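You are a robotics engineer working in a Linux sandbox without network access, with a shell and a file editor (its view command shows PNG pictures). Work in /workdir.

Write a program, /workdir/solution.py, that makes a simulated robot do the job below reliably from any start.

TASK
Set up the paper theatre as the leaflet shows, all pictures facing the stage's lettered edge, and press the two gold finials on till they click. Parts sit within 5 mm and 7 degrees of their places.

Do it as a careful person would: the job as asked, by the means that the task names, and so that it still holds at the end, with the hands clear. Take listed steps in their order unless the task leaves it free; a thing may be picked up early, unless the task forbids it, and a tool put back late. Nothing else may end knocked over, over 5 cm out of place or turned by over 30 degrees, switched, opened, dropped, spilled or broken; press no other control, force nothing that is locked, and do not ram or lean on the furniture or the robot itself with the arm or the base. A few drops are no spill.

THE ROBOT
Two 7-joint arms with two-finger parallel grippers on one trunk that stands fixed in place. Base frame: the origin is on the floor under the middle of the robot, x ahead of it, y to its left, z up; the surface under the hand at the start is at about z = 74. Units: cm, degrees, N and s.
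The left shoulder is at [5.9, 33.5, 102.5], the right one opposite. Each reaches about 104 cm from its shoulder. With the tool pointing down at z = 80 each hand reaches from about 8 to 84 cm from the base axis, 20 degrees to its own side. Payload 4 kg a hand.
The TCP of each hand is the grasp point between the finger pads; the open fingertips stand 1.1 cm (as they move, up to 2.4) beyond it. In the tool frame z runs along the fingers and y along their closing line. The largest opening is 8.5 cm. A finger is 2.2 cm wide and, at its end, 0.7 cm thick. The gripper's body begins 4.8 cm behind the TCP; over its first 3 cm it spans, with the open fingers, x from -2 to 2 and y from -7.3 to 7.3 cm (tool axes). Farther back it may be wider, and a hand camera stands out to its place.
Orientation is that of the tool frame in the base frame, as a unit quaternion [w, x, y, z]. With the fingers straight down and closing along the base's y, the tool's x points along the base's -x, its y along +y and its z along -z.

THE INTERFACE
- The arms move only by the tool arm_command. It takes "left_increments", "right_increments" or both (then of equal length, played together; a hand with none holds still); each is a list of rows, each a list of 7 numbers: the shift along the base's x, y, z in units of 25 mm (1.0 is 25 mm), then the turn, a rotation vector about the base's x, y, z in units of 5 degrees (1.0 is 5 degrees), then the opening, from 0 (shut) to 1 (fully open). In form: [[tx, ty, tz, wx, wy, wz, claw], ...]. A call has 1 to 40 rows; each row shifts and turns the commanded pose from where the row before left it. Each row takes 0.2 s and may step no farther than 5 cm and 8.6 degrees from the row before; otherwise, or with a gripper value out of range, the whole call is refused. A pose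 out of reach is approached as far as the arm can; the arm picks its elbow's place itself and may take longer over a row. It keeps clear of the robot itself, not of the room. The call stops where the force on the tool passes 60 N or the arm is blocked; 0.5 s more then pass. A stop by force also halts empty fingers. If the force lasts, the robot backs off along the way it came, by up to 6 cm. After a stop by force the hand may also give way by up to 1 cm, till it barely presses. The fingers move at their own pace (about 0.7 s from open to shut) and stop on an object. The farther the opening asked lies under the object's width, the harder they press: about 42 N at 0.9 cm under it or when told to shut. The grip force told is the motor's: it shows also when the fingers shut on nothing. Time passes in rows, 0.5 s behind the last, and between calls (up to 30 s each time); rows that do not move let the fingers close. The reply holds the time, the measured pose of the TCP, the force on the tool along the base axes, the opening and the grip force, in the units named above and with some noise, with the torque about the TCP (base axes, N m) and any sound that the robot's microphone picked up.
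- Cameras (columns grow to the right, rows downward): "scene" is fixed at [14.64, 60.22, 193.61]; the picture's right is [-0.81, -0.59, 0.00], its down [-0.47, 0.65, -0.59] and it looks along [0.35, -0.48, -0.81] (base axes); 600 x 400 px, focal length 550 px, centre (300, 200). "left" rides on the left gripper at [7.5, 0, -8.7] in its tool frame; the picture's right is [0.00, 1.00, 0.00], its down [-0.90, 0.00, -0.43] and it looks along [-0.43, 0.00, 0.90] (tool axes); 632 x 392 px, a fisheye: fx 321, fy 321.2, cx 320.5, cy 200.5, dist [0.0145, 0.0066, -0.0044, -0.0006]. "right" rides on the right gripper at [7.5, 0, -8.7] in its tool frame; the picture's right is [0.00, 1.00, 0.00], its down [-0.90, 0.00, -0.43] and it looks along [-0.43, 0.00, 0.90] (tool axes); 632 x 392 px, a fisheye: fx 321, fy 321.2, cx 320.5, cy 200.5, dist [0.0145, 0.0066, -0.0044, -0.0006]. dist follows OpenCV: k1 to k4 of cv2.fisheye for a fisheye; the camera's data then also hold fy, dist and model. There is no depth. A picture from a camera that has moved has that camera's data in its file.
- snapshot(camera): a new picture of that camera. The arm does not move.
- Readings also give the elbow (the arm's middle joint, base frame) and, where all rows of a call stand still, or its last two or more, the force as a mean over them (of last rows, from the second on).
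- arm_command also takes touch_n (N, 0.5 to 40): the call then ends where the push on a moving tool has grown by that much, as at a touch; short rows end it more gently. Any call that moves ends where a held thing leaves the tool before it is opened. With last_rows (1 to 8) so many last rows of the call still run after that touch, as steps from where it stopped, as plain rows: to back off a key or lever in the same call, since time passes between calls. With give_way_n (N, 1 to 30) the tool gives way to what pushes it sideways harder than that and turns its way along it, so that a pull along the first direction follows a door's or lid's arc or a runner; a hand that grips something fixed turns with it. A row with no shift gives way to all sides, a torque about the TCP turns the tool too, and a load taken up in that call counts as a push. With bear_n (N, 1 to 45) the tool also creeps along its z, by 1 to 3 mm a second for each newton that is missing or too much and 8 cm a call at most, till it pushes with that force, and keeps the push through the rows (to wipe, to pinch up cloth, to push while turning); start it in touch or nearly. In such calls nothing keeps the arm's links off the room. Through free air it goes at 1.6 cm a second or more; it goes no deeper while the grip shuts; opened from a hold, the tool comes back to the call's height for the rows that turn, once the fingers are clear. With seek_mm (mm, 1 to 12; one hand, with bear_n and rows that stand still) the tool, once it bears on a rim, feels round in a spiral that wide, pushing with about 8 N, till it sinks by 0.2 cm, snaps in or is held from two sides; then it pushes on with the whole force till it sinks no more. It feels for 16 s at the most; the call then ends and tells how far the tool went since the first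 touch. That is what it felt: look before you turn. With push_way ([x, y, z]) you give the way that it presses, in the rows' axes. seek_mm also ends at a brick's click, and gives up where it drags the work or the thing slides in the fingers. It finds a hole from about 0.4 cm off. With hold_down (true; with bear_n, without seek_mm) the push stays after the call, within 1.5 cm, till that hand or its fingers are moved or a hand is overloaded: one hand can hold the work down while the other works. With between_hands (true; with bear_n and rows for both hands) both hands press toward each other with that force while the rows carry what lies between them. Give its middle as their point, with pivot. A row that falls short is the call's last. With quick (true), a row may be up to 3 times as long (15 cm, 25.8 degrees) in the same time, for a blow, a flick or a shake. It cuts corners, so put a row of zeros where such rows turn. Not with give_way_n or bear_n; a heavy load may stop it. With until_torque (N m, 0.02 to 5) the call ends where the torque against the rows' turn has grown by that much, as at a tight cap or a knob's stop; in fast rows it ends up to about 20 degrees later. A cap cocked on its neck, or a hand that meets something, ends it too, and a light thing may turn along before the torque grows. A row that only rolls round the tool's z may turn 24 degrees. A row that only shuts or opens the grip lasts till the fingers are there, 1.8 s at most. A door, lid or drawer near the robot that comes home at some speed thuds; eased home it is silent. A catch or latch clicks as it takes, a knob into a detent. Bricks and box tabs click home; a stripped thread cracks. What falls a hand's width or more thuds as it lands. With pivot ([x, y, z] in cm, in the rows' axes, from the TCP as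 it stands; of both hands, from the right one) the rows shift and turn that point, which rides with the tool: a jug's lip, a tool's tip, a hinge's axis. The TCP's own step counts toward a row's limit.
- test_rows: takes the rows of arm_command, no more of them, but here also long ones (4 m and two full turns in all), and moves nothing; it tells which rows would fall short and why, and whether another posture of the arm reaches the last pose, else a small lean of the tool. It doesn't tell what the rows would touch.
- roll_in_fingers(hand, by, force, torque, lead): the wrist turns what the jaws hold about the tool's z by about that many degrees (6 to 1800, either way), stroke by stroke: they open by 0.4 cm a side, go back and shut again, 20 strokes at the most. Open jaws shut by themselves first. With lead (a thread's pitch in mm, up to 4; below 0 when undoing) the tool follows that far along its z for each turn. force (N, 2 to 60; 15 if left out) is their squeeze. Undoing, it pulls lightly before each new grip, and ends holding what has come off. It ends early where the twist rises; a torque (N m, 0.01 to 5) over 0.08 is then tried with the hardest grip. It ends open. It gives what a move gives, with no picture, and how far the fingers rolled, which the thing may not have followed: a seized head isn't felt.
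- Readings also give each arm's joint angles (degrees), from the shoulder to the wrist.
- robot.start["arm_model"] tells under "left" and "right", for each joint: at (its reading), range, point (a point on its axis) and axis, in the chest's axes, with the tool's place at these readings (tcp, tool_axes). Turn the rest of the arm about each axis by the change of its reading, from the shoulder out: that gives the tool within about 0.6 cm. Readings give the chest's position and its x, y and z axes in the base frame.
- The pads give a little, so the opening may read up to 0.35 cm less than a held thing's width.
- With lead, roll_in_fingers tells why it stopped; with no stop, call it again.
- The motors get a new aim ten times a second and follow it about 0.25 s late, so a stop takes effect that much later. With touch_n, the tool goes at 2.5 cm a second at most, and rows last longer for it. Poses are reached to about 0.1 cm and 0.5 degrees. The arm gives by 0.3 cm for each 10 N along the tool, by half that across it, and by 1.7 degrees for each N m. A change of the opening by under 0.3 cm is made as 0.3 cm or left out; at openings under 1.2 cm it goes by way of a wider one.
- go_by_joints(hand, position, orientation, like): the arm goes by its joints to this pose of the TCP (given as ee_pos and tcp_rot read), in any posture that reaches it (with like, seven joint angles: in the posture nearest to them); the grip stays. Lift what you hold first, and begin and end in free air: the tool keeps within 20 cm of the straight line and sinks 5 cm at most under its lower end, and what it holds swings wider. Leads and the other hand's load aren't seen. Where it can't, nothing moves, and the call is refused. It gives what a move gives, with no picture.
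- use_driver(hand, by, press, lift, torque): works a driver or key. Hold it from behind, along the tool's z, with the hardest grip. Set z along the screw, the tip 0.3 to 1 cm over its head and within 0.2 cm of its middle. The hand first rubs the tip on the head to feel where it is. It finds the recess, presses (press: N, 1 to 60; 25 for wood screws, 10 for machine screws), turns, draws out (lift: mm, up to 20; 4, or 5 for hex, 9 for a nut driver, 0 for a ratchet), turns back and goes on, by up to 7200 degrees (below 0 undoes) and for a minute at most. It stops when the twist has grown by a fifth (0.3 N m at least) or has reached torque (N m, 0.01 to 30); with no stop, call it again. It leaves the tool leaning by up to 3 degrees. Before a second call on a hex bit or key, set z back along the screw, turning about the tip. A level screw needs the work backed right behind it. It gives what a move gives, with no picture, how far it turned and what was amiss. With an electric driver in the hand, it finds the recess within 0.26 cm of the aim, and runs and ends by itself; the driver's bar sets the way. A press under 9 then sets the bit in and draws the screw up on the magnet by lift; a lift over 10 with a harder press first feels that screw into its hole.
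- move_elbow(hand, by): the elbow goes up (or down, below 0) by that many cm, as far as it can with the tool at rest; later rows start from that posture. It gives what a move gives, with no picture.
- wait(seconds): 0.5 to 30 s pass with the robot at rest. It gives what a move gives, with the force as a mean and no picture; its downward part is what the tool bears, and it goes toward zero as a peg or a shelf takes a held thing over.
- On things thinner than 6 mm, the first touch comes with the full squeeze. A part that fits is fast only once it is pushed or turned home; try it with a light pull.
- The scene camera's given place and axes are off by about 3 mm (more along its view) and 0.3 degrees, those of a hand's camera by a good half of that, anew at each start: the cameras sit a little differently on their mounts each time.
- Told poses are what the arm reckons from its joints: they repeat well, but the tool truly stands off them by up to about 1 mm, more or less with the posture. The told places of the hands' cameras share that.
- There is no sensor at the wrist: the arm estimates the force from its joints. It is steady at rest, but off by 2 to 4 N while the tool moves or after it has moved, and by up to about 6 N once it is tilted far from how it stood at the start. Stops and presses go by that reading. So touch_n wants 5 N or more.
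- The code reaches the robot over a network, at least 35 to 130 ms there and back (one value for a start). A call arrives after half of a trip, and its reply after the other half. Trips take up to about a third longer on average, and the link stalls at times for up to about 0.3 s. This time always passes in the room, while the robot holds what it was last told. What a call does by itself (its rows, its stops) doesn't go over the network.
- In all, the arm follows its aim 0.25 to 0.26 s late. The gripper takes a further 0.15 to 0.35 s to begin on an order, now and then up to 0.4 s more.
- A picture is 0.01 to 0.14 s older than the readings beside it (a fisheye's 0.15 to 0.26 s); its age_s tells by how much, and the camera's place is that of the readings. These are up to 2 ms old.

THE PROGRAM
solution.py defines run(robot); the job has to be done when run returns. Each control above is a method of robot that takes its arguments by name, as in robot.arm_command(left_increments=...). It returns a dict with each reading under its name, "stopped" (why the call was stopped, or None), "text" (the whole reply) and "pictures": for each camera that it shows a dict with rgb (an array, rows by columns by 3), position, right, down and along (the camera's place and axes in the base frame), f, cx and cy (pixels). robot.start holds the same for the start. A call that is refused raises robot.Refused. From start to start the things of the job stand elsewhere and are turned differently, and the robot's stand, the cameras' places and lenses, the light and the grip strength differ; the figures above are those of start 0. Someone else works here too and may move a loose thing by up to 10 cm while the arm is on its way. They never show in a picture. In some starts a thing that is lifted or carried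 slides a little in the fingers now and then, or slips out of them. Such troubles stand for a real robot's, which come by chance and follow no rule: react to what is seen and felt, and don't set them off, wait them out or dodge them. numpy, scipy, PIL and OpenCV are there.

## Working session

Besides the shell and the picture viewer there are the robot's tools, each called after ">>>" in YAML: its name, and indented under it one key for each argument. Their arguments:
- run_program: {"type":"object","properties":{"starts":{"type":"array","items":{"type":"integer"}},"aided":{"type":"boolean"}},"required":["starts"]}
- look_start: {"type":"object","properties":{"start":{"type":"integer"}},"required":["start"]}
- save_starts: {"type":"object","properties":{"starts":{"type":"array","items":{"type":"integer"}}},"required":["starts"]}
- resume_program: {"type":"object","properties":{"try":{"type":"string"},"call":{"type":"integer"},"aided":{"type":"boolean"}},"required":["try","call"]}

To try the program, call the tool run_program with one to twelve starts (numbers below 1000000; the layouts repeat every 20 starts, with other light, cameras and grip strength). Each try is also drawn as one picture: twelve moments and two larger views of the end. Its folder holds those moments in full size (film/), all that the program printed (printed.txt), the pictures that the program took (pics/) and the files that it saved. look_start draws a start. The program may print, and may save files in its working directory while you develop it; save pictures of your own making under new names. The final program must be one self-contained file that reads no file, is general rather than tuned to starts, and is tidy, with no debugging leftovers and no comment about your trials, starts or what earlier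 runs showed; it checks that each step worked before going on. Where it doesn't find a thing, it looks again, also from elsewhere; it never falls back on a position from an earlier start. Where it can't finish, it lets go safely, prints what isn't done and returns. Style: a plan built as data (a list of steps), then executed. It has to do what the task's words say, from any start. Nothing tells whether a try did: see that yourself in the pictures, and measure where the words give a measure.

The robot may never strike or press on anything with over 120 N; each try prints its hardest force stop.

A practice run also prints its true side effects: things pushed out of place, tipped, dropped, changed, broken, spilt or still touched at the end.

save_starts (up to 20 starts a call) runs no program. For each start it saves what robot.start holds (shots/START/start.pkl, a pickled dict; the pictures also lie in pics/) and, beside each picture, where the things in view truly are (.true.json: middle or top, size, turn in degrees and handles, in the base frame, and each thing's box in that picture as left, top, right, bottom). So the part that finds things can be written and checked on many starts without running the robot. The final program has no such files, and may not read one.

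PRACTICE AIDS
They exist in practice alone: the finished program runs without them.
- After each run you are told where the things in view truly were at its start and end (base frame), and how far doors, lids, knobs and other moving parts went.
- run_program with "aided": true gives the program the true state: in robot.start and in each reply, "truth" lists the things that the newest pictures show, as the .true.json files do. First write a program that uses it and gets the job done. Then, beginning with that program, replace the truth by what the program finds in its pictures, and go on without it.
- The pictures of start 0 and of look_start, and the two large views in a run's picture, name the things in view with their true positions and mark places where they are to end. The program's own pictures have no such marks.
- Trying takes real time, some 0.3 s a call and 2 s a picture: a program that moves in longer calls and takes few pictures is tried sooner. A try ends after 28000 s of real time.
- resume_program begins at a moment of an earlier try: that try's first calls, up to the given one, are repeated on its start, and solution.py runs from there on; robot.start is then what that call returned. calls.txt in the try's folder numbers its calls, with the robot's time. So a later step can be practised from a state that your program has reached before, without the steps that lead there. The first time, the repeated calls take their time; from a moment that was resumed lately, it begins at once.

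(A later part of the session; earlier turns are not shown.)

```bash
cd /workdir && wc -l src/*.py && cat src/g_skills.py
```

```text
   148 src/a_geometry.py
   154 src/b_hand.py
   304 src/c_vision.py
   403 src/d_parts.py
   311 src/e_motion.py
   253 src/f_looking.py
   330 src/g_skills.py
    46 src/h_plan.py
   141 src/z_debug.py
  2090 total


# ---------------------------------------------------------------- taking and setting parts

PLAY = 1.2                      # how much wider than a part the fingers stand around it
LIFT = 2.0                      # how far a part is drawn straight up out of its board

Hold = namedtuple("Hold", "merit take grip opening")        # the tool's pose in the base frame and in the part's


def rated_poses(arm, obstacles, part, pose, grip, rise, most_cost):
    """The tool poses for one grip on the variants of a part's pose: (merit, tool pose), the best first."""
    found, yaw = [], aim_of(arm.tool)[3]
    for variant, cost in part.variants:
        tool = pose @ variant @ grip
        spare, ease = arm.chain.spare(raised(tool, rise)), arm.chain.ease(tool)
        if cost > most_cost or spare < LEAST_SPARE + 0.1 or ease < 0 or cost and any(merit > 4 - cost for merit, _ in found):
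            continue
        room = obstacles.clearance(tool, part.thickness + PLAY)
        if room > TIGHT + 0.05:
            swing = abs(wrap(aim_of(tool)[3] - yaw))
            found.append((1.5 * min(room, 1.2) + 0.3 * min(spare, 4) + min(ease / 30, 1) - cost - swing / 300, tool))
    return sorted(found, key=lambda entry: -entry[0])


def holds_on(rig, arm, part):
    """The ways to take a part that stands upright."""
    obstacles = rig.obstacles(arm, part)
    return [Hold(merit + rating, take, grip, part.thickness + PLAY + 0.4 * abs(aim_of(inverse(part.pose) @ take)[5]))
            for grip, merit in part.grips for rating, take in rated_poses(arm, obstacles, part, part.pose, grip, LIFT, 7)[:3]]


def choose_hold(rig, arm, part, holds):
    """The best of these holds by which the part can also be set in its place, or None."""
    around, others = rig.obstacles(arm), rig.obstacles(arm, part)
    options = [(hold.merit + rating, index, put) for index, hold in enumerate(holds)
               for rating, put in rated_poses(arm, others, part, rig.scene.place_of(part), hold.grip, part.depth + 1, 2)[:4]]
    options.sort(key=lambda option: -option[0])

    @cache
    def way_to(index, end_room):
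        return plan_route(arm.chain, around, arm.tool, arm.joints, holds[index].take, holds[index].opening, None, end_room)

    for end_room, most in ((22, 12), (8, 50)):
        for _, index, put in options[:most]:
            hold, there = holds[index], way_to(index, end_room)
            if there and plan_route(arm.chain, others, raised(hold.take, LIFT), there[1], part.waiting(put),
                                    part.thickness, apply(inverse(hold.grip), part.points), end_room):
                return hold
    return None


def pick_up(rig, arm, part, hold):
    """Brings the fingers around a part, shuts them, notes how it sits in them and lifts it."""
    rig.set_opening(arm, hold.opening)
    route = rig.route(arm, hold.take)
    if route is None:
        raise Trouble(f"the {arm.hand} hand has no free way to the {part.name}")
    split = max((index + 1 for index, pose in enumerate(route[0]) if gap(pose, hold.take)[0] > 3.5), default=0)
    rig.follow(arm, route[0][:split])
    check_unmoved(rig, part, rig.snapshot(arm))
    rig.follow(arm, route[0][split:], touch_n=12)
    off = inverse(arm.tool) @ hold.take
    rig.set_opening(arm, 0.0)
    if not 0.5 * part.thickness < arm.opening < hold.opening - PLAY + 0.3:
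        rig.set_opening(arm, hold.opening)
        raise Trouble(f"the fingers missed the {part.name}")
    arm.load, arm.carried = part, nudge((off[0, 3], 0, off[2, 3], 0, rotvec(off)[1], 0)) @ inverse(hold.grip)
    part.put(None)
    rig.slide(arm, LIFT * UP, 0.7)


def take(rig, arm, part):
    """Looks at a part on its board, grips it and draws it out."""
    def best_hold():
        hold = choose_hold(rig, arm, part, holds_on(rig, arm, part))
        if hold is None:
            raise Trouble(f"the {arm.hand} hand finds no grip for the {part.name}")
        return hold

    board = part.base
    rig.set_opening(arm, part.thickness + PLAY)
    rig.raise_elbow(arm)
    near = best_hold().take
    beside = front_of(part.pose) if isinstance(part, CutOut) else aim_of(near)[3] + 90
    view = look_at(rig, arm, part, Sight(beside, 52, 19), near)
    track(rig, board, view)
    pose = measure(rig, part, [view], part.pose, part.leeway)
    if pose is None:
        raise Trouble(f"the {part.name} isn't to be seen on its board")
    part.put(pose, board)
    pick_up(rig, arm, part, best_hold())


def puts_for(rig, arm):
    """The tool's poses with its load in its place, the best first."""
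    part = arm.load
    rated = rated_poses(arm, rig.obstacles(arm), part, rig.scene.place_of(part), inverse(arm.carried), part.depth + 1, 2)
    return [put for _, put in rated[:10]]


def bring_over(rig, arm):
    """Carries the load to just over its place and looks at both there; gives the tool's pose at the place."""
    scene, part, puts = rig.scene, arm.load, puts_for(rig, arm)
    variant = inverse(scene.place_of(part)) @ puts[rig.go(arm, *map(part.waiting, puts))] @ arm.carried
    view = rig.snapshot(arm)
    held = part.in_fingers(view, arm.tool @ arm.carried)
    arm.carried = inverse(arm.tool) @ held
    if isinstance(part, Finial):
        return measure_peg(part, view, scene.place_of(part)) @ variant @ inverse(arm.carried)
    track(rig, scene.stage, view, part.boxes.moved(held))
    return scene.place_of(part) @ variant @ inverse(arm.carried)


def lower_into(rig, arm, put):
    """Lowers the load gently, then more firmly; tells how far short of the bottom it stays."""
    part, foot = arm.load, arm.carried[:3, 3]
    over = raised(put, max(arm.tool[2, 3] - put[2, 3], part.depth + 0.8))
    rig.drive(arm, [between(arm.sent, over, 0.5), over, raised(put, part.depth + 0.4)], still=1)
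    offset = (apply(put, foot) - apply(arm.tool, foot)) * (1, 1, 0)
    if norm(offset) > 0.07:
        rig.slide(arm, offset)
    rig.slide(arm, -(part.depth + 0.48) * UP, 0.25, touch_n=8)
    if 0.25 < arm.tool[2, 3] - put[2, 3] < part.depth + 0.25:
        rig.bear_down(arm, 12)
    return arm.tool[2, 3] - put[2, 3]


def inspect_load(rig, arm):
    """Shows the load to the other hand's camera, to learn how it sits in the fingers now."""
    part, other, side = arm.load, rig.other(arm), 1 if arm.hand == "left" else -1
    grip = shift(*inverse(arm.carried)[:3, 3])
    rig.go(arm, *(placed(x, side * y, z, yaw) @ inverse(grip) @ inverse(arm.carried)
                  for z, (x, y), yaw in product((101, 108), ((36, 10), (42, 16)), 90 - side * np.array((90, 60, 115)))))
    rig.set_opening(other, 8.5)
    held, flat = arm.tool @ arm.carried, isinstance(part, CutOut)
    view = look_at(rig, other, part, Sight(front_of(held), 25, 23), pose=held)
    slides = [held @ grip @ nudge((x, 0, z, 0, angle, 0)) @ inverse(grip) for angle, x, z
              in product(range(-30, 31, 2), np.arange(-1.5, 1.6, 0.3), np.arange(-2.7, 1.6, 0.3) if flat else (0,))]
    guess = slides[match_poses(part.edges, slides, [view], 0.2).argmax()]
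    pose = measure(rig, part, [view], guess, (1, 0.05, flat, 0, 5, 0))
    rig.rest(other)
    if pose is None:
        raise Trouble(f"the {part.name} isn't to be seen in the fingers")
    slide = inverse(held) @ pose
    arm.carried = arm.carried @ nudge((slide[0, 3], 0, slide[2, 3], 0, rotvec(slide)[1], 0))


def let_go(rig, arm, base):
    part = arm.load
    part.put(arm.tool @ arm.carried, base)
    arm.load = None
    rig.set_opening(arm, arm.opening + (0.7 if isinstance(part, Finial) else PLAY))


def insert(rig, arm):
    """Brings the load into its place; where it doesn't go in, looks at it again and tries a little to each side."""
    part = arm.load
    for attempt in range(3):
        put = bring_over(rig, arm)
        across = unit(put[:3, 1] * (1, 1, 0))
        for x, y in ((0, 0), *part.pecks) if attempt or isinstance(part, Finial) else ((0, 0),):
            short = lower_into(rig, arm, shift(*x * np.cross(UP, across) + y * across) @ put)
            if short < part.slack:
                return
            rig.slide(arm, (max(part.depth - short, 0) + 1.2) * UP)
            if abs(short - part.depth) > 0.4:
                break
        if not isinstance(part, Finial):
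            inspect_load(rig, arm)
        if isinstance(part, Arch):
            sight_posts(rig, OTHER[arm.hand])
            rig.rest(rig.other(arm))
    raise Trouble(f"the {part.name} won't go into its place")


def confirm(rig, arm, part):
    """Sees that a part stands in its place, looking again from elsewhere before it says no."""
    stage = rig.scene.stage
    bearing = front_of(stage.pose) if isinstance(part, CutOut) else toward_arm(arm, part.pose)
    for swerve in (0, 35, -35):
        view = look_at(rig, arm, part, Sight(bearing + swerve, 52, 20))
        track(rig, stage, view)
        goal = rig.scene.place_of(part)
        pose = measure(rig, part, [view], goal, np.maximum(part.leeway, (0.3, 0.1, 0.3, 2.5, 3, 0)))
        if pose is not None and gap(pose, goal)[0] < 0.4 and gap(pose, goal)[1] < 5:
            return part.put(pose, stage)
    raise Trouble(f"the {part.name} doesn't stand in its place")


def set_part(rig, hand, name):
    arm, part = rig.arms[hand], rig.scene.parts[name]
    rig.rest(rig.other(arm))
    if part.base is not rig.scene.stage:
        if arm.load is None:
            if part.pose is None:
                rig.scene.return_to_board(part)
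            take(rig, arm, part)
        insert(rig, arm)
        let_go(rig, arm, rig.scene.stage)
    confirm(rig, arm, part)


def sight_posts(rig, hand):
    """The posts have play in their holes: sees from two sides how each of them leans."""
    arm, stage = rig.arms[hand], rig.scene.stage
    rig.rest(rig.other(arm))
    for post in map(rig.scene.parts.get, POSTS):
        views = [look_at(rig, arm, post, Sight(toward_arm(arm, post.pose) + swerve, 48, 20)) for swerve in (-45, 45)]
        track(rig, stage, views[-1])
        pose = measure(rig, post, views, rig.scene.place_of(post), post.leeway)
        if pose is None:
            raise Trouble(f"the {post.name} doesn't stand in its place")
        post.put(pose, stage)


# ---------------------------------------------------------------- the finials

def find_finial(rig, arm, part):
    """Finds a loose finial, and sees from close by how it lies."""
    searches = iter(FINIAL_SEARCH)
    while part.pose is None:
        aim = next(searches, None)
        if aim is None:
            raise Trouble(f"the {part.name} is nowhere to be seen")
        rig.go(arm, *(raised(tool_pose(aim), rise) for rise in (0, 5, 10)))
        spot_finials(rig, [rig.snapshot(arm)])
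    toward = toward_arm(arm, part.pose)
    views = [look_at(rig, arm, part, Sight(toward - 50, 62, 19))]
    spot_finials(rig, views)
    if part.pose is not None:
        views.append(look_at(rig, arm, part, Sight(toward + 40, 55, 16)))
        part.put(measure_finial(rig, part, views, part.pose[:3, 3]))
    if part.pose is None:
        raise Trouble(f"the {part.name} isn't where it was seen")


def suits_peg(grip):
    """Whether a finial held so can go on its peg: gripped square, and with the camera above it."""
    x, y, z = -grip[2, :3]
    return abs(y) < 0.06 and -103 < np.degrees(np.arctan2(x, z)) < 15


def holds_on_ball(rig, arm, part):
    """The ways to take a finial by its ball, the best first."""
    obstacles, socket, holds = rig.obstacles(arm, part), -part.pose[:3, 2], []
    bearing = np.degrees(np.arctan2(socket[1], socket[0]))
    for swerve, tilt in product(range(0, 360, 15), range(-36, 37, 12)):
        at_ball = tool_pose((*part.pose[:3, 3], bearing + swerve, tilt, 0))
        ease = arm.chain.ease(at_ball)
        if arm.chain.spare(raised(at_ball, LIFT + 2)) < LEAST_SPARE + 0.1 or ease < 10:
            continue
        x, y, z = socket @ at_ball[:3, :3]
        opening = 2 * max(BALL_RADIUS, BALL_HEIGHT * abs(y) + COLLAR_RADIUS * np.hypot(x, z)) + PLAY
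        for beyond, aside in ((0.7, 0), (0.5, 0), (0.35, 0), (0.5, 0.55), (0.5, -0.55), (0.2, 0)):
            take = at_ball @ shift(aside, 0, beyond - fingertip(part.thickness))
            if obstacles.clearance(take, opening) > TIGHT + 0.03:
                merit = (4 * min(beyond, 0.6) - 2 * abs(aside) - 4 * abs(y) + min(ease / 30, 1) - abs(tilt) / 60
                         - abs(np.degrees(np.arctan2(x, z)) + 25) / 20)
                holds.append(Hold(merit, take, inverse(part.pose) @ take, opening))
                break
    return sorted(holds, key=lambda hold: -hold.merit)


def take_finial(rig, arm, part):
    """Picks a finial up, if possible so that it can go straight on to its peg."""
    rig.raise_elbow(arm)
    rig.set_opening(arm, 8.5)
    find_finial(rig, arm, part)
    holds, route = holds_on_ball(rig, arm, part), partial(plan_route, arm.chain, rig.obstacles(arm), arm.tool, arm.joints)
    hold = (choose_hold(rig, arm, part, [hold for hold in holds if suits_peg(hold.grip)][:14])
            or next((hold for hold in holds[:40] if route(hold.take, hold.opening)), None))
    if hold is None:
        raise Trouble(f"the {arm.hand} hand finds no grip for the {part.name}")
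    pick_up(rig, arm, part, hold)


def set_down(rig, arm):
    """Lays the finial on the empty board, with its socket pointing the way that makes the next grip a good one."""
    part, chain, obstacles, options = arm.load, arm.chain, rig.obstacles(arm), []
    fingers, others = Gripper.at(part.thickness).points, bulk_of(rig.scene.standing())
    spots = [spot for spot in apply(rig.scene.boards[1].pose, FREE_SPOTS) if others.distance(spot[None] + UP) > 4]

    @cache
    def handiness(index, bearing):
        grips = [tool_pose((*spots[index] + 2.5 * UP, bearing + off, 24, 0)) for off in (-15, 15)]
        return min(min(chain.ease(grip) / 10, chain.spare(grip) / 3, 3) - 3 * (obstacles.clearance(grip, 3.4) < 0.3) for grip in grips)

    for yaw, tilt in product(range(0, 360, 15), range(-45, 36, 10)):
        tool = tool_pose((0, 0, 0, yaw, tilt, 0))
        pose = tool @ arm.carried
        resting, bearing = apply(pose, part.points)[:, 2].min(), np.degrees(np.arctan2(-pose[1, 2], -pose[0, 2]))
        lowest = min(resting, apply(tool, fingers)[:, 2].min() - 0.12)
        for index, spot in enumerate(spots if resting - lowest < 0.35 else ()):
            put = shift(*spot - (*pose[:2, 3], lowest)) @ tool
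            rests = 4.0 if pose[2, 2] > 0.98 else handiness(index, 15 * round(bearing / 15)) - 5 * abs(pose[2, 2])
            options.append((rests + min(chain.ease(put) / 15, 2) - abs(tilt) / 30, put))
    puts = (put for _, put in sorted(options, key=lambda option: -option[0])
            if chain.spare(put) > 3 and chain.ease(put) > 12 and obstacles.clearance(put, part.thickness + PLAY) > 0.1)
    rig.go(arm, *(raised(put, LIFT) for put in islice(puts, 60)))
    rig.slide(arm, (0.03 - LIFT) * UP, 0.4, touch_n=8)
    let_go(rig, arm, None)
    rig.slide(arm, LIFT * UP)


def press_finial(rig, hand, name):
    arm, part = rig.arms[hand], rig.scene.parts[name]
    rig.rest(rig.other(arm))
    for _ in range(5):
        if arm.load is None:
            take_finial(rig, arm, part)
        if suits_peg(inverse(arm.carried)) and any(rig.route(arm, part.waiting(put)) for put in puts_for(rig, arm)):
            break
        set_down(rig, arm)
    else:
        raise Trouble(f"no grip on the {name} suits its peg")
    clicks = rig.clicks
    insert(rig, arm)
    for force in (22, 30):
        if rig.clicks == clicks:
            rig.bear_down(arm, force)
    let_go(rig, arm, rig.scene.stage)
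    confirm(rig, arm, part)
    if rig.clicks == clicks:
        print("NO CLICK")


FREE_SPOTS = [(x, y, 0) for x, y in ((-3, -4), (2, -4), (-3, -11), (2, -11), (-4, 5), (8, 0), (-9, -4), (-9, -12))]
FINIAL_SEARCH = [(x, y, 100, yaw, tilt, 0) for x, y, yaw, tilt in
                 ((58, -32, 0, 0), (72, -36, 0, 15), (58, -42, 60, 0), (66, -18, -60, 0), (42, -28, 0, 0), (44, 0, 0, 0), (66, 10, 0, 10))]
```

```bash
cd /workdir && cat src/e_motion.py && cat src/h_plan.py
```

```text
# ---------------------------------------------------------------- the scene

# The room that the hands leave to the right wall, the leaflet and the kit till they have been seen.
UNSEEN_WALL = -56.0
UNSEEN_LEAFLET = Boxes.spanning((-34, 34, 0, 20, 0, 31)).moved(placed(80, 0, TABLE_Z, -90) @ turn(0, -32))
UNSEEN_KIT = Boxes.spanning((38, 110, -60, 60, TABLE_Z, TABLE_Z + 21))


def bulk_of(things):
    return sum((thing.boxes.moved(thing.pose) for thing in things), Boxes())


class Scene:
    """The room and the kit, as last seen."""

    def __init__(self):
        self.wall, self.leaflet = UNSEEN_WALL, Leaflet()
        self.stage = Slab("stage", STAGE_SIZE, WOOD_TO_TABLE, STAGE_HOLLOWS)
        self.boards = [Slab(name, BOARD_SIZE, GREY_TO_TABLE, extras=RAILS if "arch" in BOARDS[name] else Boxes())
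                       for name in BOARDS]
        self.slabs = [self.stage, *self.boards]
        self.parts = {part.name: part for part in [*map(CutOut, SLOTS), *map(Post, POSTS), Arch(), *map(Finial, FINIALS)]}
        for part in self.parts.values():
            self.return_to_board(part)

    def return_to_board(self, part):
        """Expects the part where the kit's boards carry it."""
        for board in self.boards:
            if part.name in BOARDS[board.name]:
                part.base, part.local = board, placed(*BOARDS[board.name][part.name])

    def standing(self, *but):
        """The parts whose places are known."""
        return [part for part in self.parts.values() if part.pose is not None and part not in but]

    def riders(self, slab):
        return [part for part in self.parts.values() if part.base is slab]

    def place_of(self, part):
        """Where a part belongs: in the stage, on the pegs as they were seen to lean, or on the arch as it was seen."""
        place, arch, posts = self.stage.pose @ PLACES[part.name], self.parts["arch"], [self.parts[post] for post in POSTS]
        if part.name in FINIALS and arch.base is self.stage:
            place[:2, 3] = (arch.pose @ inverse(PLACES["arch"]) @ PLACES[part.name])[:2, 3]
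        if part is arch and all(post.base is self.stage for post in posts):
            pegs = apply(inverse(place), [apply(post.pose, POST_HEIGHT * UP) for post in posts])
            place = place @ placed(*pegs.mean(0)[:2], 0, np.degrees((pegs[0, 1] - pegs[1, 1]) / (2 * POST_X)))
        return place

    def ground(self, spots):
        """The height of the table or slab under each of these points."""
        heights = np.full(len(spots), TABLE_Z)
        for slab in self.slabs:
            local = apply(inverse(slab.pose), np.insert(spots[:, :2], 2, slab.top, 1))
            heights[(np.abs(local) < slab.size / 2).all(1)] = slab.top
        return heights

    def furniture(self):
        room = Boxes.spanning((15, 130, -100, 150, TABLE_Z - 10, TABLE_Z), (-50, 130, self.wall - 30, self.wall, 0, 250))
        room += UNSEEN_LEAFLET if self.leaflet.pose is None else bulk_of([self.leaflet])
        return room + (UNSEEN_KIT if any(slab.pose is None for slab in self.slabs) else bulk_of(self.slabs))

    def screens(self, *but):
        """What may hide a thing from a camera."""
        slabs = [slab for slab in self.slabs if slab.pose is not None and slab not in but]
        return bulk_of(self.standing(*but)) + bulk_of(slabs).moved(shift(z=-0.2))


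# ---------------------------------------------------------------- planning moves

STRIDE, SWING = 1.5, 2.7        # spacing of the poses that are checked along a way
TIGHT, ROOMY = 0.2, 1.5         # clearance wanted next to the work and on the way
LEAST_SPARE = 0.5               # how much the arm stays short of its full stretch
FOREARM_ROLL = 11               # degrees a row; beyond that the elbow's way can't be foreseen
LINK_RADIUS = 7.5
KIT_TOP = 98.0


class Arm:
    """One arm: its last readings, the pose it was sent to, its camera, and its load (at 'carried' in the tool's frame)."""

    def __init__(self, hand, start):
        self.hand, self.lens = hand, start["pictures"][hand]
        self.chain = Chain(start["arm_model"][hand], pose_from_axes(start["chest position"], start["chest axes"]))
        self.read(start)
        self.camera, self.mount = inverse(self.tool) @ told_pose(self.lens), np.zeros(6)
        self.sent, self.asked, self.load, self.carried = self.tool, min(self.opening, 8.5), None, None

    def read(self, reply):
        self.tool = pose_of(reply[f"{self.hand}_ee_pos"], reply[f"{self.hand}_tcp_rot"])
        self.joints = np.radians(reply[f"{self.hand}_joint angles"])
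        self.opening, self.force = reply[f"{self.hand}_opening"], np.array(reply[f"{self.hand}_wrist_force"])

    def bulk(self, but=None):
        boxes = Gripper.at(self.opening).boxes
        return (boxes if self.load in (None, but) else boxes + self.load.boxes.moved(self.carried)).moved(self.tool)

    def load_points(self):
        return None if self.load is None else apply(self.carried, self.load.points)


class Obstacles:
    """What one arm, its hand and its load must keep clear of."""

    def __init__(self, scene, other, but=()):
        parts = scene.standing(*but)
        slabs = [slab for slab in scene.slabs if slab.pose is not None]
        self.points = np.concatenate([apply(other.tool, Gripper.at(other.opening).points)]
                                     + [apply(thing.pose, thing.points) for thing in parts + slabs])
        self.solids = scene.furniture() + other.bulk()
        self.all = self.solids + bulk_of(parts)
        self.links = along_links(other.chain.forward(other.joints)[1])

    def clearance(self, tool, opening, load=None):
        gripper = Gripper.at(opening)
        near = apply(inverse(tool), self.points)
        near = near[(np.abs(near - (3, 0, -15)) < (10.5, 9.5, 21)).all(1)]
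        least = min(2.0, gripper.boxes.distance(near), self.solids.distance(apply(tool, gripper.points)))
        return least if load is None else min(least, self.all.distance(apply(tool, load)))

    def link_room(self, places):
        links = along_links(places)
        return min(self.all.distance(links), norm(links[:, None] - self.links).min() - LINK_RADIUS) - LINK_RADIUS


def ways(start, goal, upright):
    """Corners of ways between two aims, ever higher and nearer to the robot; upright ones travel with the tool plumb."""
    if not upright:
        yield [start, goal]
    low, tried = min(start[2], goal[2]), set()
    detours = product((1.5, 4, 7, 10, 13, 16, 20, 24, 29, 35), (0, 8, 16, 28))
    for rise, back in sorted(detours, key=lambda detour: 2 * detour[0] + 1.5 * detour[1]):
        up, over = start.copy(), goal.copy()
        up[2], over[2] = max(start[2], min(low + rise, 118)), max(goal[2], min(low + rise, 118))
        if (up[2], over[2], back) not in tried:
            tried.add((up[2], over[2], back))
            near = [(aim - (np.clip(aim[0] - 38, 0, back), 0, 0, 0, 0, 0)) * (1, 1, 1, 1, not upright, not upright)
                    for aim in (up, over)]
            yield [start, up, *near, over, goal]


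def clear_poses(chain, corners, clearance, tight):
    """Poses for the rows along these corners, closer together in narrow places; None if something is in the way."""
    aims, ends = [corners[0]], set()
    for start, end in zip(corners, corners[1:]):
        count = int(np.ceil(max(norm((end - start)[:3]) / STRIDE, norm((end - start)[3:]) / SWING) - 1e-6))
        aims += list(np.linspace(start, end, count + 1)[1:])
        ends.add(len(aims) - 1)
    poses, rooms = {}, {}
    for index in sorted(range(1, len(aims)), key=lambda index: -(index & -index)):
        pose = chain.drawn_in(tool_pose(aims[index]), LEAST_SPARE)
        away = min(0.3 * norm(pose[:2, 3] - end[:2]) + 0.04 * norm(aims[index][3:] - end[3:]) + least
                   for end, least in ((corners[0], tight), (corners[-1], TIGHT)))
        poses[index], rooms[index] = pose, clearance(pose)
        if rooms[index] < min(ROOMY, away):
            return None
    chosen, last = [], 0
    for index in range(1, len(aims)):
        if index in ends or rooms[index] < ROOMY or index - last >= 3:
            chosen += [poses[index]] * (2 if index in ends else 1)
            last = index
    return chosen


def plan_route(chain, obstacles, start, joints, goal, opening, load=None, end_room=8):
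    """A free way between two tool poses that leaves the joints end_room degrees: (its poses, those joints), or None."""
    def clearance(pose):
        return obstacles.clearance(pose, opening, load)

    def joints_after(poses):
        reached = joints
        for pose in poses:
            before, (reached, places) = reached, chain.follow(reached, pose)
            if reached is None or chain.room(reached) < joint_room or obstacles.link_room(places) < link_room:
                return None
            if np.degrees(abs(reached[4] - before[4])) > FOREARM_ROLL:
                return None
        return reached if chain.room(reached) >= end_room else None

    if chain.spare(goal) < LEAST_SPARE or clearance(goal) < TIGHT:
        return None
    tight = min(TIGHT, clearance(start) - 0.05)
    joint_room = min(5.0, chain.room(joints) - 1)
    link_room = min(0.0, obstacles.link_room(chain.forward(joints)[1]) - 0.5)
    first, last = aim_of(start), aim_of(goal)
    nearest = wrap(last[3] - first[3])
    tilted = max(abs(first[4]), abs(last[4])) > 25
    for spin, upright in product((nearest, nearest - np.copysign(360, nearest)), (False, True) if tilted else (False,)):
        last[3], misfits = first[3] + spin, 0
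        if abs(np.degrees(joints[6]) + chain.roll_sense * spin) > 260:
            continue
        for corners in ways(first, last, upright):
            poses = clear_poses(chain, corners, clearance, tight)
            if poses is not None:
                reached, misfits = joints_after(poses), misfits + 1
                if reached is not None:
                    return poses, reached
                if misfits >= 3:
                    break
    return None


# ---------------------------------------------------------------- the robot

RESTS = {"left": tool_pose((40, 40, 105, 60, 0, 0)), "right": tool_pose((39, -36, 105, -60, 0, 0))}


class Rig:
    """The robot's arms and cameras, and the scene as they have seen it."""

    def __init__(self, robot):
        self.robot, self.scene, self.clicks = robot, Scene(), 0
        self.arms = {hand: Arm(hand, robot.start) for hand in HANDS}

    def other(self, arm):
        return self.arms[OTHER[arm.hand]]

    def obstacles(self, arm, *but):
        return Obstacles(self.scene, self.other(arm), but)

    def view(self, picture, mount=np.zeros(6)):
        return View(picture, mount, sum((arm.bulk(arm.load) for arm in self.arms.values()), Boxes()))

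    def snapshot(self, arm):
        return self.view(self.robot.snapshot(camera=arm.hand)["pictures"][arm.hand], arm.mount)

    def command(self, arm, moves, **options):
        """Plays moves (a shift and a rotation vector each). Only a call that feels its way may end early."""
        steps = []
        for move in np.array(moves, float).reshape(-1, 6):
            count = int(np.ceil(max(norm(move[:3]) / 4.9, norm(move[3:]) / 8.5, 1)))
            steps += [move / count] * count
        for first in range(0, len(steps), 40):
            rows = [[*(step / (2.5, 2.5, 2.5, 5, 5, 5)).tolist(), float(arm.asked / 8.5)] for step in steps[first:first + 40]]
            try:
                reply = self.robot.arm_command(**{f"{arm.hand}_increments": rows}, **options)
            except self.robot.Refused as refusal:
                raise Trouble(f"a move was refused: {refusal}")
            for step in steps[first:first + 40]:
                arm.sent = shift(*arm.sent[:3, 3] + step[:3]) @ nudge((0, 0, 0, *step[3:])) @ shift(*-arm.sent[:3, 3]) @ arm.sent
            for each in self.arms.values():
                each.read(reply)
            astray = reply["stopped"] or (np.array(gap(arm.sent, arm.tool)) > (0.2, 0.6)).any()
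            arm.sent = between(arm.sent, arm.tool, 1.0 if astray else 0.4)
            self.clicks += "snap" in str(reply.get("heard"))
            if arm.load is not None and arm.opening < 0.5 * arm.load.thickness:
                lost, arm.load = arm.load, None
                raise Trouble(f"the {lost.name} slipped out of the fingers")
            if reply["stopped"]:
                if not options:
                    raise Trouble(reply["stopped"])
                break
        return reply

    def drive(self, arm, poses, still=0, **options):
        """Moves through tool poses."""
        moves = [[*(after[:3, 3] - before[:3, 3]), *rotvec(after @ inverse(before))]
                 for before, after in zip([arm.sent, *poses], poses)]
        return self.command(arm, moves + [np.zeros(6)] * still, **options)

    def slide(self, arm, offset, stride=1.0, **options):
        """Moves straight, by so many cm a row."""
        count = max(1, int(np.ceil(norm(offset) / stride)))
        return self.command(arm, [[*(np.array(offset) / count), 0, 0, 0]] * count, **options)

    def bear_down(self, arm, force, rows=8, **options):
        return self.command(arm, np.zeros((rows, 6)), bear_n=force, push_way=[0, 0, -1], **options)

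    def set_opening(self, arm, opening):
        if abs(opening - arm.asked) > 0.05:
            arm.asked = opening
            self.command(arm, np.zeros(6))

    def route(self, arm, goal):
        return plan_route(arm.chain, self.obstacles(arm), arm.tool, arm.joints, goal, arm.opening, arm.load_points())

    def follow(self, arm, poses, **options):
        if poses and self.drive(arm, poses, still=0 if options else 1, **options)["stopped"]:
            raise Trouble(f"the {arm.hand} hand touched something on its way")
        if poses and gap(poses[-1], arm.tool)[0] > 1.5:
            raise Trouble(f"the {arm.hand} arm fell short")

    def go(self, arm, *goals):
        """Goes to the first of these poses to which there is a free way, and tells its index."""
        for index, goal in enumerate(goals):
            route = self.route(arm, goal)
            if route is not None:
                self.follow(arm, route[0])
                return index
        raise Trouble(f"the {arm.hand} hand has no free way")

    def raise_elbow(self, arm):
        """The elbow drifts outward over many moves; this brings it back up, away from the wall."""
        if arm.chain.sag(arm.joints) > 3 and abs(np.degrees(arm.joints[6])) > 120:
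            self.rest(arm)
        sag = arm.chain.sag(arm.joints)
        if sag > 3:
            arm.read(self.robot.move_elbow(hand=arm.hand, by=float(sag - 0.7)))

    def back_off(self, arm):
        """Draws the hand straight up till it and its load are above the kit."""
        rise = KIT_TOP - arm.bulk().outline()[:, 2].min()
        if rise > 1 and self.obstacles(arm).clearance(arm.tool, arm.opening, arm.load_points()) < 2:
            self.drive(arm, [arm.chain.drawn_in(raised(arm.tool, height), LEAST_SPARE)
                             for height in np.linspace(0, min(rise, 12), 9)[1:]], touch_n=20)

    def rest(self, arm):
        """Takes the hand out of the other's way."""
        if gap(arm.tool, RESTS[arm.hand])[0] > 2:
            self.go(arm, RESTS[arm.hand])


# ---------------------------------------------------------------- the job

PLAN = [
    (survey,),
    (calibrate, "right"),
    (calibrate, "left"),
    (set_part, "left", "cottage"),
    (set_part, "left", "fir tree"),
    (set_part, "right", "apple tree"),
    (set_part, "left", "backdrop"),
    (set_part, "left", "tulip"),
    (set_part, "left", "sunflower"),
    (set_part, "right", "pink flower"),
    (set_part, "left", "toadstool"),
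    (set_part, "right", "snail"),
    (set_part, "right", "first post"),
    (set_part, "right", "second post"),
    (sight_posts, "right"),
    (set_part, "right", "arch"),
    (press_finial, "right", "first finial"),
    (press_finial, "right", "second finial"),
]


def carry_out(rig, action, arguments):
    """Does one step; after trouble it backs off, looks the table over and takes the step up again."""
    for attempt in range(4):
        try:
            if attempt:
                for arm in rig.arms.values():
                    rig.back_off(arm)
                survey(rig)
            action(rig, *arguments)
            return True
        except Trouble as trouble:
            print(trouble)
    return False


def run(robot):
    rig = Rig(robot)
    for action, *arguments in PLAN:
        if not carry_out(rig, action, arguments):
            return
```

```bash
cd /workdir && cat src/a_geometry.py src/b_hand.py
```

```text
"""Sets up the paper theatre: cut-outs into their slots, then posts, arch and finials.

Lengths are in cm and angles in degrees, in the robot's base frame unless a name says otherwise.
A pose is a 4 x 4 matrix. Every part has its own frame with z up and its picture facing -y.
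"""
from collections import namedtuple
from functools import cache, partial
from heapq import heappop, heappush
from itertools import islice, product

import cv2
import numpy as np
from scipy.optimize import least_squares
from scipy.spatial.transform import Rotation

HANDS = ("left", "right")
OTHER = {"left": "right", "right": "left"}
UP = np.array([0.0, 0.0, 1.0])


class Trouble(Exception):
    """A step can't go on the way it was begun."""


# ---------------------------------------------------------------- geometry

def turn(axis, degrees):
    """The rotation about the x (0), y (1) or z (2) axis, as a pose."""
    c, s = np.cos(np.radians(degrees)), np.sin(np.radians(degrees))
    i, j = (axis + 1) % 3, (axis + 2) % 3
    pose = np.eye(4)
    pose[i, i], pose[i, j], pose[j, i], pose[j, j] = c, -s, s, c
    return pose


def shift(x=0.0, y=0.0, z=0.0):
    pose = np.eye(4)
    pose[:3, 3] = x, y, z
    return pose


def placed(x, y, z, yaw=0.0):
    return shift(x, y, z) @ turn(2, yaw)


def raised(pose, height):
    return shift(z=height) @ pose


def nudge(six):
    """The pose made of a shift and a rotation vector in degrees."""
    pose = shift(*six[:3])
    pose[:3, :3] = cv2.Rodrigues(np.radians(np.asarray(six[3:], float)))[0]
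    return pose


def inverse(pose):
    back = np.eye(4)
    back[:3, :3] = pose[:3, :3].T
    back[:3, 3] = -pose[:3, :3].T @ pose[:3, 3]
    return back


def apply(pose, points):
    return np.asarray(points, float) @ pose[:3, :3].T + pose[:3, 3]


def rotvec(matrix):
    return np.degrees(cv2.Rodrigues(np.ascontiguousarray(matrix[:3, :3]))[0].ravel())


def yaw_of(pose):
    return np.degrees(np.arctan2(pose[1, 0], pose[0, 0]))


def wrap(degrees):
    return (degrees + 180.0) % 360.0 - 180.0


def norm(vectors):
    return np.linalg.norm(vectors, axis=-1)


def unit(vectors):
    return vectors / (norm(vectors)[..., None] + 1e-12)


def gap(one, other):
    """How far two poses lie apart: (cm, degrees)."""
    return norm(one[:3, 3] - other[:3, 3]), norm(rotvec(inverse(one) @ other))


def between(one, other, share):
    step = inverse(one) @ other
    return one @ nudge(share * np.concatenate([step[:3, 3], rotvec(step)]))


class Boxes:
    """A set of oriented boxes."""

    def __init__(self, poses=(), halves=()):
        self.poses = np.array(poses, float).reshape(-1, 4, 4)
        self.halves = np.array(halves, float).reshape(-1, 3)

    @classmethod
    def spanning(cls, *spans):
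        """Upright boxes from (x0, x1, y0, y1, z0, z1)."""
        spans = np.array(spans, float).reshape(-1, 3, 2)
        return cls([shift(*middle) for middle in spans.mean(2)], np.abs(np.diff(spans)) / 2)

    def __add__(self, other):
        return Boxes(np.concatenate([self.poses, other.poses]), np.concatenate([self.halves, other.halves]))

    def moved(self, pose):
        return Boxes(pose @ self.poses, self.halves)

    def _local(self, points):
        return (points[None] - self.poses[:, None, :3, 3]) @ self.poses[:, :3, :3]

    def distance(self, points):
        """The least distance of any point from any box, below 0 inside."""
        if not len(points) or not len(self.poses):
            return np.inf
        beyond = np.abs(self._local(points)) - self.halves[:, None]
        deepest = beyond.max(2).min()
        return deepest if deepest < 0 else np.sqrt((np.maximum(beyond, 0) ** 2).sum(2).min())

    def hide(self, eye, points, margin=0.15):
        """Which points have a box between them and the eye."""
        if not len(self.poses):
            return np.zeros(len(points), bool)
        origin = self._local(eye[None])
        way = self._local(points) - origin
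        way[np.abs(way) < 1e-9] = 1e-9
        half = self.halves[:, None] + margin
        low, high = (-half - origin) / way, (half - origin) / way
        enter, leave = np.minimum(low, high).max(2), np.maximum(low, high).min(2)
        return ((enter < leave) & (enter > 0) & (enter < 1)).any(0)

    def outline(self, spacing=2.0):
        """Points along the boxes' edges."""
        points = [np.zeros((0, 3))]
        for pose, half in zip(self.poses, self.halves):
            for axis, a, b in product(range(3), (-1, 1), (-1, 1)):
                along = np.linspace(-1, 1, int(2 * half[axis] / spacing) + 2)
                edge = np.roll(np.stack([along, a + 0 * along, b + 0 * along], 1), axis, 1)
                points.append(apply(pose, edge * half))
        return np.concatenate(points)


# ---------------------------------------------------------------- the hand and the arm

def tool_pose(aim):
    """An aim is (x, y, z, yaw, tilt, lean). Tilt swings the tool about its closing line, lean across it."""
    return shift(*aim[:3]) @ turn(2, aim[3]) @ turn(0, aim[5]) @ turn(1, 180 - aim[4])


def aim_of(pose):
    yaw, lean = np.arctan2(-pose[0, 1], pose[1, 1]), np.arcsin(np.clip(pose[2, 1], -1, 1))
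    return np.array([*pose[:3, 3], *np.degrees([yaw, np.arctan2(-pose[2, 0], -pose[2, 2]), lean])])


def pose_of(position, quaternion):
    pose = shift(*position)
    pose[:3, :3] = Rotation.from_quat(np.roll(quaternion, -1)).as_matrix()
    return pose


def pose_from_axes(position, axes):
    pose = shift(*position)
    pose[:3, :3] = Rotation.from_matrix(np.transpose(axes)).as_matrix()
    return pose


def finger_swing(opening):
    return np.arcsin((opening / 2 - 0.55) / 5.75)


def fingertip(opening):
    """How far the fingertips stand beyond the TCP."""
    return 2.42 + 5.75 * (np.cos(finger_swing(opening)) - 1)


def strut(start, end, half_width, half_thickness):
    """A box between two points (y, z) of the tool's closing plane."""
    way = np.subtract(end, start)
    pose = shift(0, *(np.add(start, end) / 2)) @ turn(0, np.degrees(np.arctan2(way[1], way[0])))
    return Boxes([pose], [(half_width, norm(way) / 2 + 0.3, half_thickness)])


class Gripper:
    """The bulk of a hand in its tool frame, at one opening."""

    known = {}

    def __init__(self, opening):
        a, tip = opening / 2, fingertip(opening)
        drive = np.radians(40) - finger_swing(opening)
        knuckle = (3.06 + 3.15 * np.cos(drive) + 0.38 * np.sin(drive), -8.3 + 3.15 * np.sin(drive) - 0.38 * np.cos(drive))
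        finger = (Boxes.spanning((-0.85, 0.85, a, a + 0.7, tip - 1, tip), (-1.1, 1.1, a, a + 0.7, tip - 1, tip - 0.25),
                                 (-1.1, 1.1, a, a + 1.35, tip - 3.7, tip - 0.65),
                                 (-1.55, 1.55, a + 0.15, a + 1.7, tip - 5.6, tip - 3.7))
                  + strut((a + 2.55, tip - 5.05), knuckle, 1.4, 0.6)
                  + strut((a + 0.9, tip - 4.4), (1.32, -7.7), 1.95, 0.6) + strut((3.06, -8.3), knuckle, 1.2, 0.7))
        self.fingers = finger + finger.moved(turn(2, 180))
        self.body = Boxes.spanning((-2, 2, -3.5, 3.5, -8, -4.8), (-3.8, 3.8, -4.4, 4.4, -15, -7.8),
                                   (-4.7, 4.7, -4.7, 4.7, -35, -15), (3, 11, -2.6, 2.6, -14, -7),
                                   (0, 9.5, -5, 5, -21, -14))
        self.boxes = self.fingers + self.body
        self.points = self.boxes.outline(2.5)

    @classmethod
    def at(cls, opening):
        opening = round(float(np.clip(opening, 0, 8.5)), 1)
        if opening not in cls.known:
            cls.known[opening] = cls(opening)
        return cls.known[opening]


class Chain:
    """An arm's joints. It follows a tool pose with the least joint motion, as the robot does."""

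    def __init__(self, model, chest):
        self.zero, self.limits = np.radians(model["at"]), np.radians(model["range"])
        self.limits[5, 0] = np.radians(6)       # a straight wrist would swing the elbow out
        self.points, self.axes = apply(chest, model["point"]), unit(np.array(model["axis"]) @ chest[:3, :3].T)
        self.tool = chest @ pose_from_axes(model["tcp"], model["tool_axes"])
        self.cross = np.array([np.cross(np.eye(3), axis) for axis in self.axes])
        self.shoulder, self.roll_sense = self.points[1], -np.sign(self.axes[6] @ self.tool[:3, 2])
        self.wrist = apply(inverse(self.tool), self.points[5])
        self.upper, self.lower = norm(self.points[3] - self.points[1]), norm(self.points[5] - self.points[3])
        self.length = self.upper + self.lower

    def forward(self, joints):
        """The tool's pose, and each joint's place and axis."""
        angles = (joints - self.zero)[:, None, None]
        moves = np.tile(np.eye(4), (7, 1, 1))
        moves[:, :3, :3] += np.sin(angles) * self.cross + (1 - np.cos(angles)) * self.cross @ self.cross
        moves[:, :3, 3] = self.points - (moves[:, :3, :3] @ self.points[..., None])[..., 0]
        for index in range(1, 7):
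            moves[index] = moves[index - 1] @ moves[index]
        places = (moves[:, :3, :3] @ self.points[..., None])[..., 0] + moves[:, :3, 3]
        return moves[6] @ self.tool, places, (moves[:, :3, :3] @ self.axes[..., None])[..., 0]

    def spare(self, pose):
        """How much farther the arm could stretch at this tool pose."""
        return self.length - norm(apply(pose, self.wrist) - self.shoulder)

    def ease(self, pose):
        """About how many degrees elbow and wrist would have left at this tool pose, with the elbow up."""
        stretch = apply(pose, self.wrist) - self.shoulder
        span, line = min(norm(stretch), self.length - 1e-3), unit(stretch)
        side = unit(np.cross(UP, line))
        along = (span ** 2 + self.upper ** 2 - self.lower ** 2) / (2 * span)
        elbow = along * line + np.sqrt(max(self.upper ** 2 - along ** 2, 0)) * np.cross(line, side)
        forearm, way = unit(stretch - elbow), pose[:3, 2]
        joints = np.array([np.arccos(unit(elbow) @ forearm), np.arctan2(way @ side, way @ np.cross(side, forearm)),
                           np.arccos(way @ forearm)])
        return np.degrees(min((self.limits[3:6, 1] - np.abs(joints)).min(), joints[2] - self.limits[5, 0]))

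    def drawn_in(self, pose, spare):
        """The pose, leant by up to 8 degrees and then moved toward the shoulder till the arm has so much to spare."""
        for _ in range(2):
            excess, stretch = spare - self.spare(pose), apply(inverse(pose), self.shoulder) - self.wrist
            if excess <= 0:
                return pose
            axis = np.cross(self.wrist, unit(stretch))
            pose = pose @ nudge((0, 0, 0, *unit(axis) * min(4, np.degrees(excess / norm(axis)))))
        stretch = apply(pose, self.wrist) - self.shoulder
        excess = norm(stretch[:2]) - np.sqrt(max((self.length - spare) ** 2 - stretch[2] ** 2, 0))
        return shift(*(-max(excess, 0) * unit(stretch[:2]))) @ pose

    def follow(self, joints, pose):
        """The joints after a short move to this pose (None if it isn't reached) and the joints' places."""
        for _ in range(12):
            tool, places, axes = self.forward(joints)
            error = np.concatenate([(pose[:3, 3] - tool[:3, 3]) / 100, np.radians(rotvec(pose @ inverse(tool)))])
            if np.abs(error).max() < 8e-4:
                return joints, places
            arms = (tool[:3, 3] - places) / 100
            jacobian = np.concatenate([axes[:, [1, 2, 0]] * arms[:, [2, 0, 1]] - axes[:, [2, 0, 1]] * arms[:, [1, 2, 0]], axes], 1).T
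            change = jacobian.T @ np.linalg.solve(jacobian @ jacobian.T + 2e-5 * np.eye(6), error)
            joints = joints + change * min(1.0, 0.15 / np.abs(change).max())
        return None, places

    def sag(self, joints):
        """How much higher the elbow could stand with the tool at rest."""
        shoulder, elbow, wrist = self.forward(joints)[1][1::2]
        line = unit(wrist - shoulder)
        out = elbow - shoulder - (elbow - shoulder) @ line * line
        return norm(out) * norm(line[:2]) - out[2]

    def room(self, joints):
        """How many degrees the joints have left, the elbow's stretch apart."""
        left = np.minimum(joints - self.limits[:, 0], self.limits[:, 1] - joints)
        left[3] = self.limits[3, 1] - joints[3] if joints[3] > self.limits[3, 0] else 0.0
        return np.degrees(left.min())


def along_links(places):
    """Points along the upper arm and the forearm."""
    return np.concatenate([np.linspace(places[1], places[3], 7)[2:-1], np.linspace(places[3], places[5], 6)])
```

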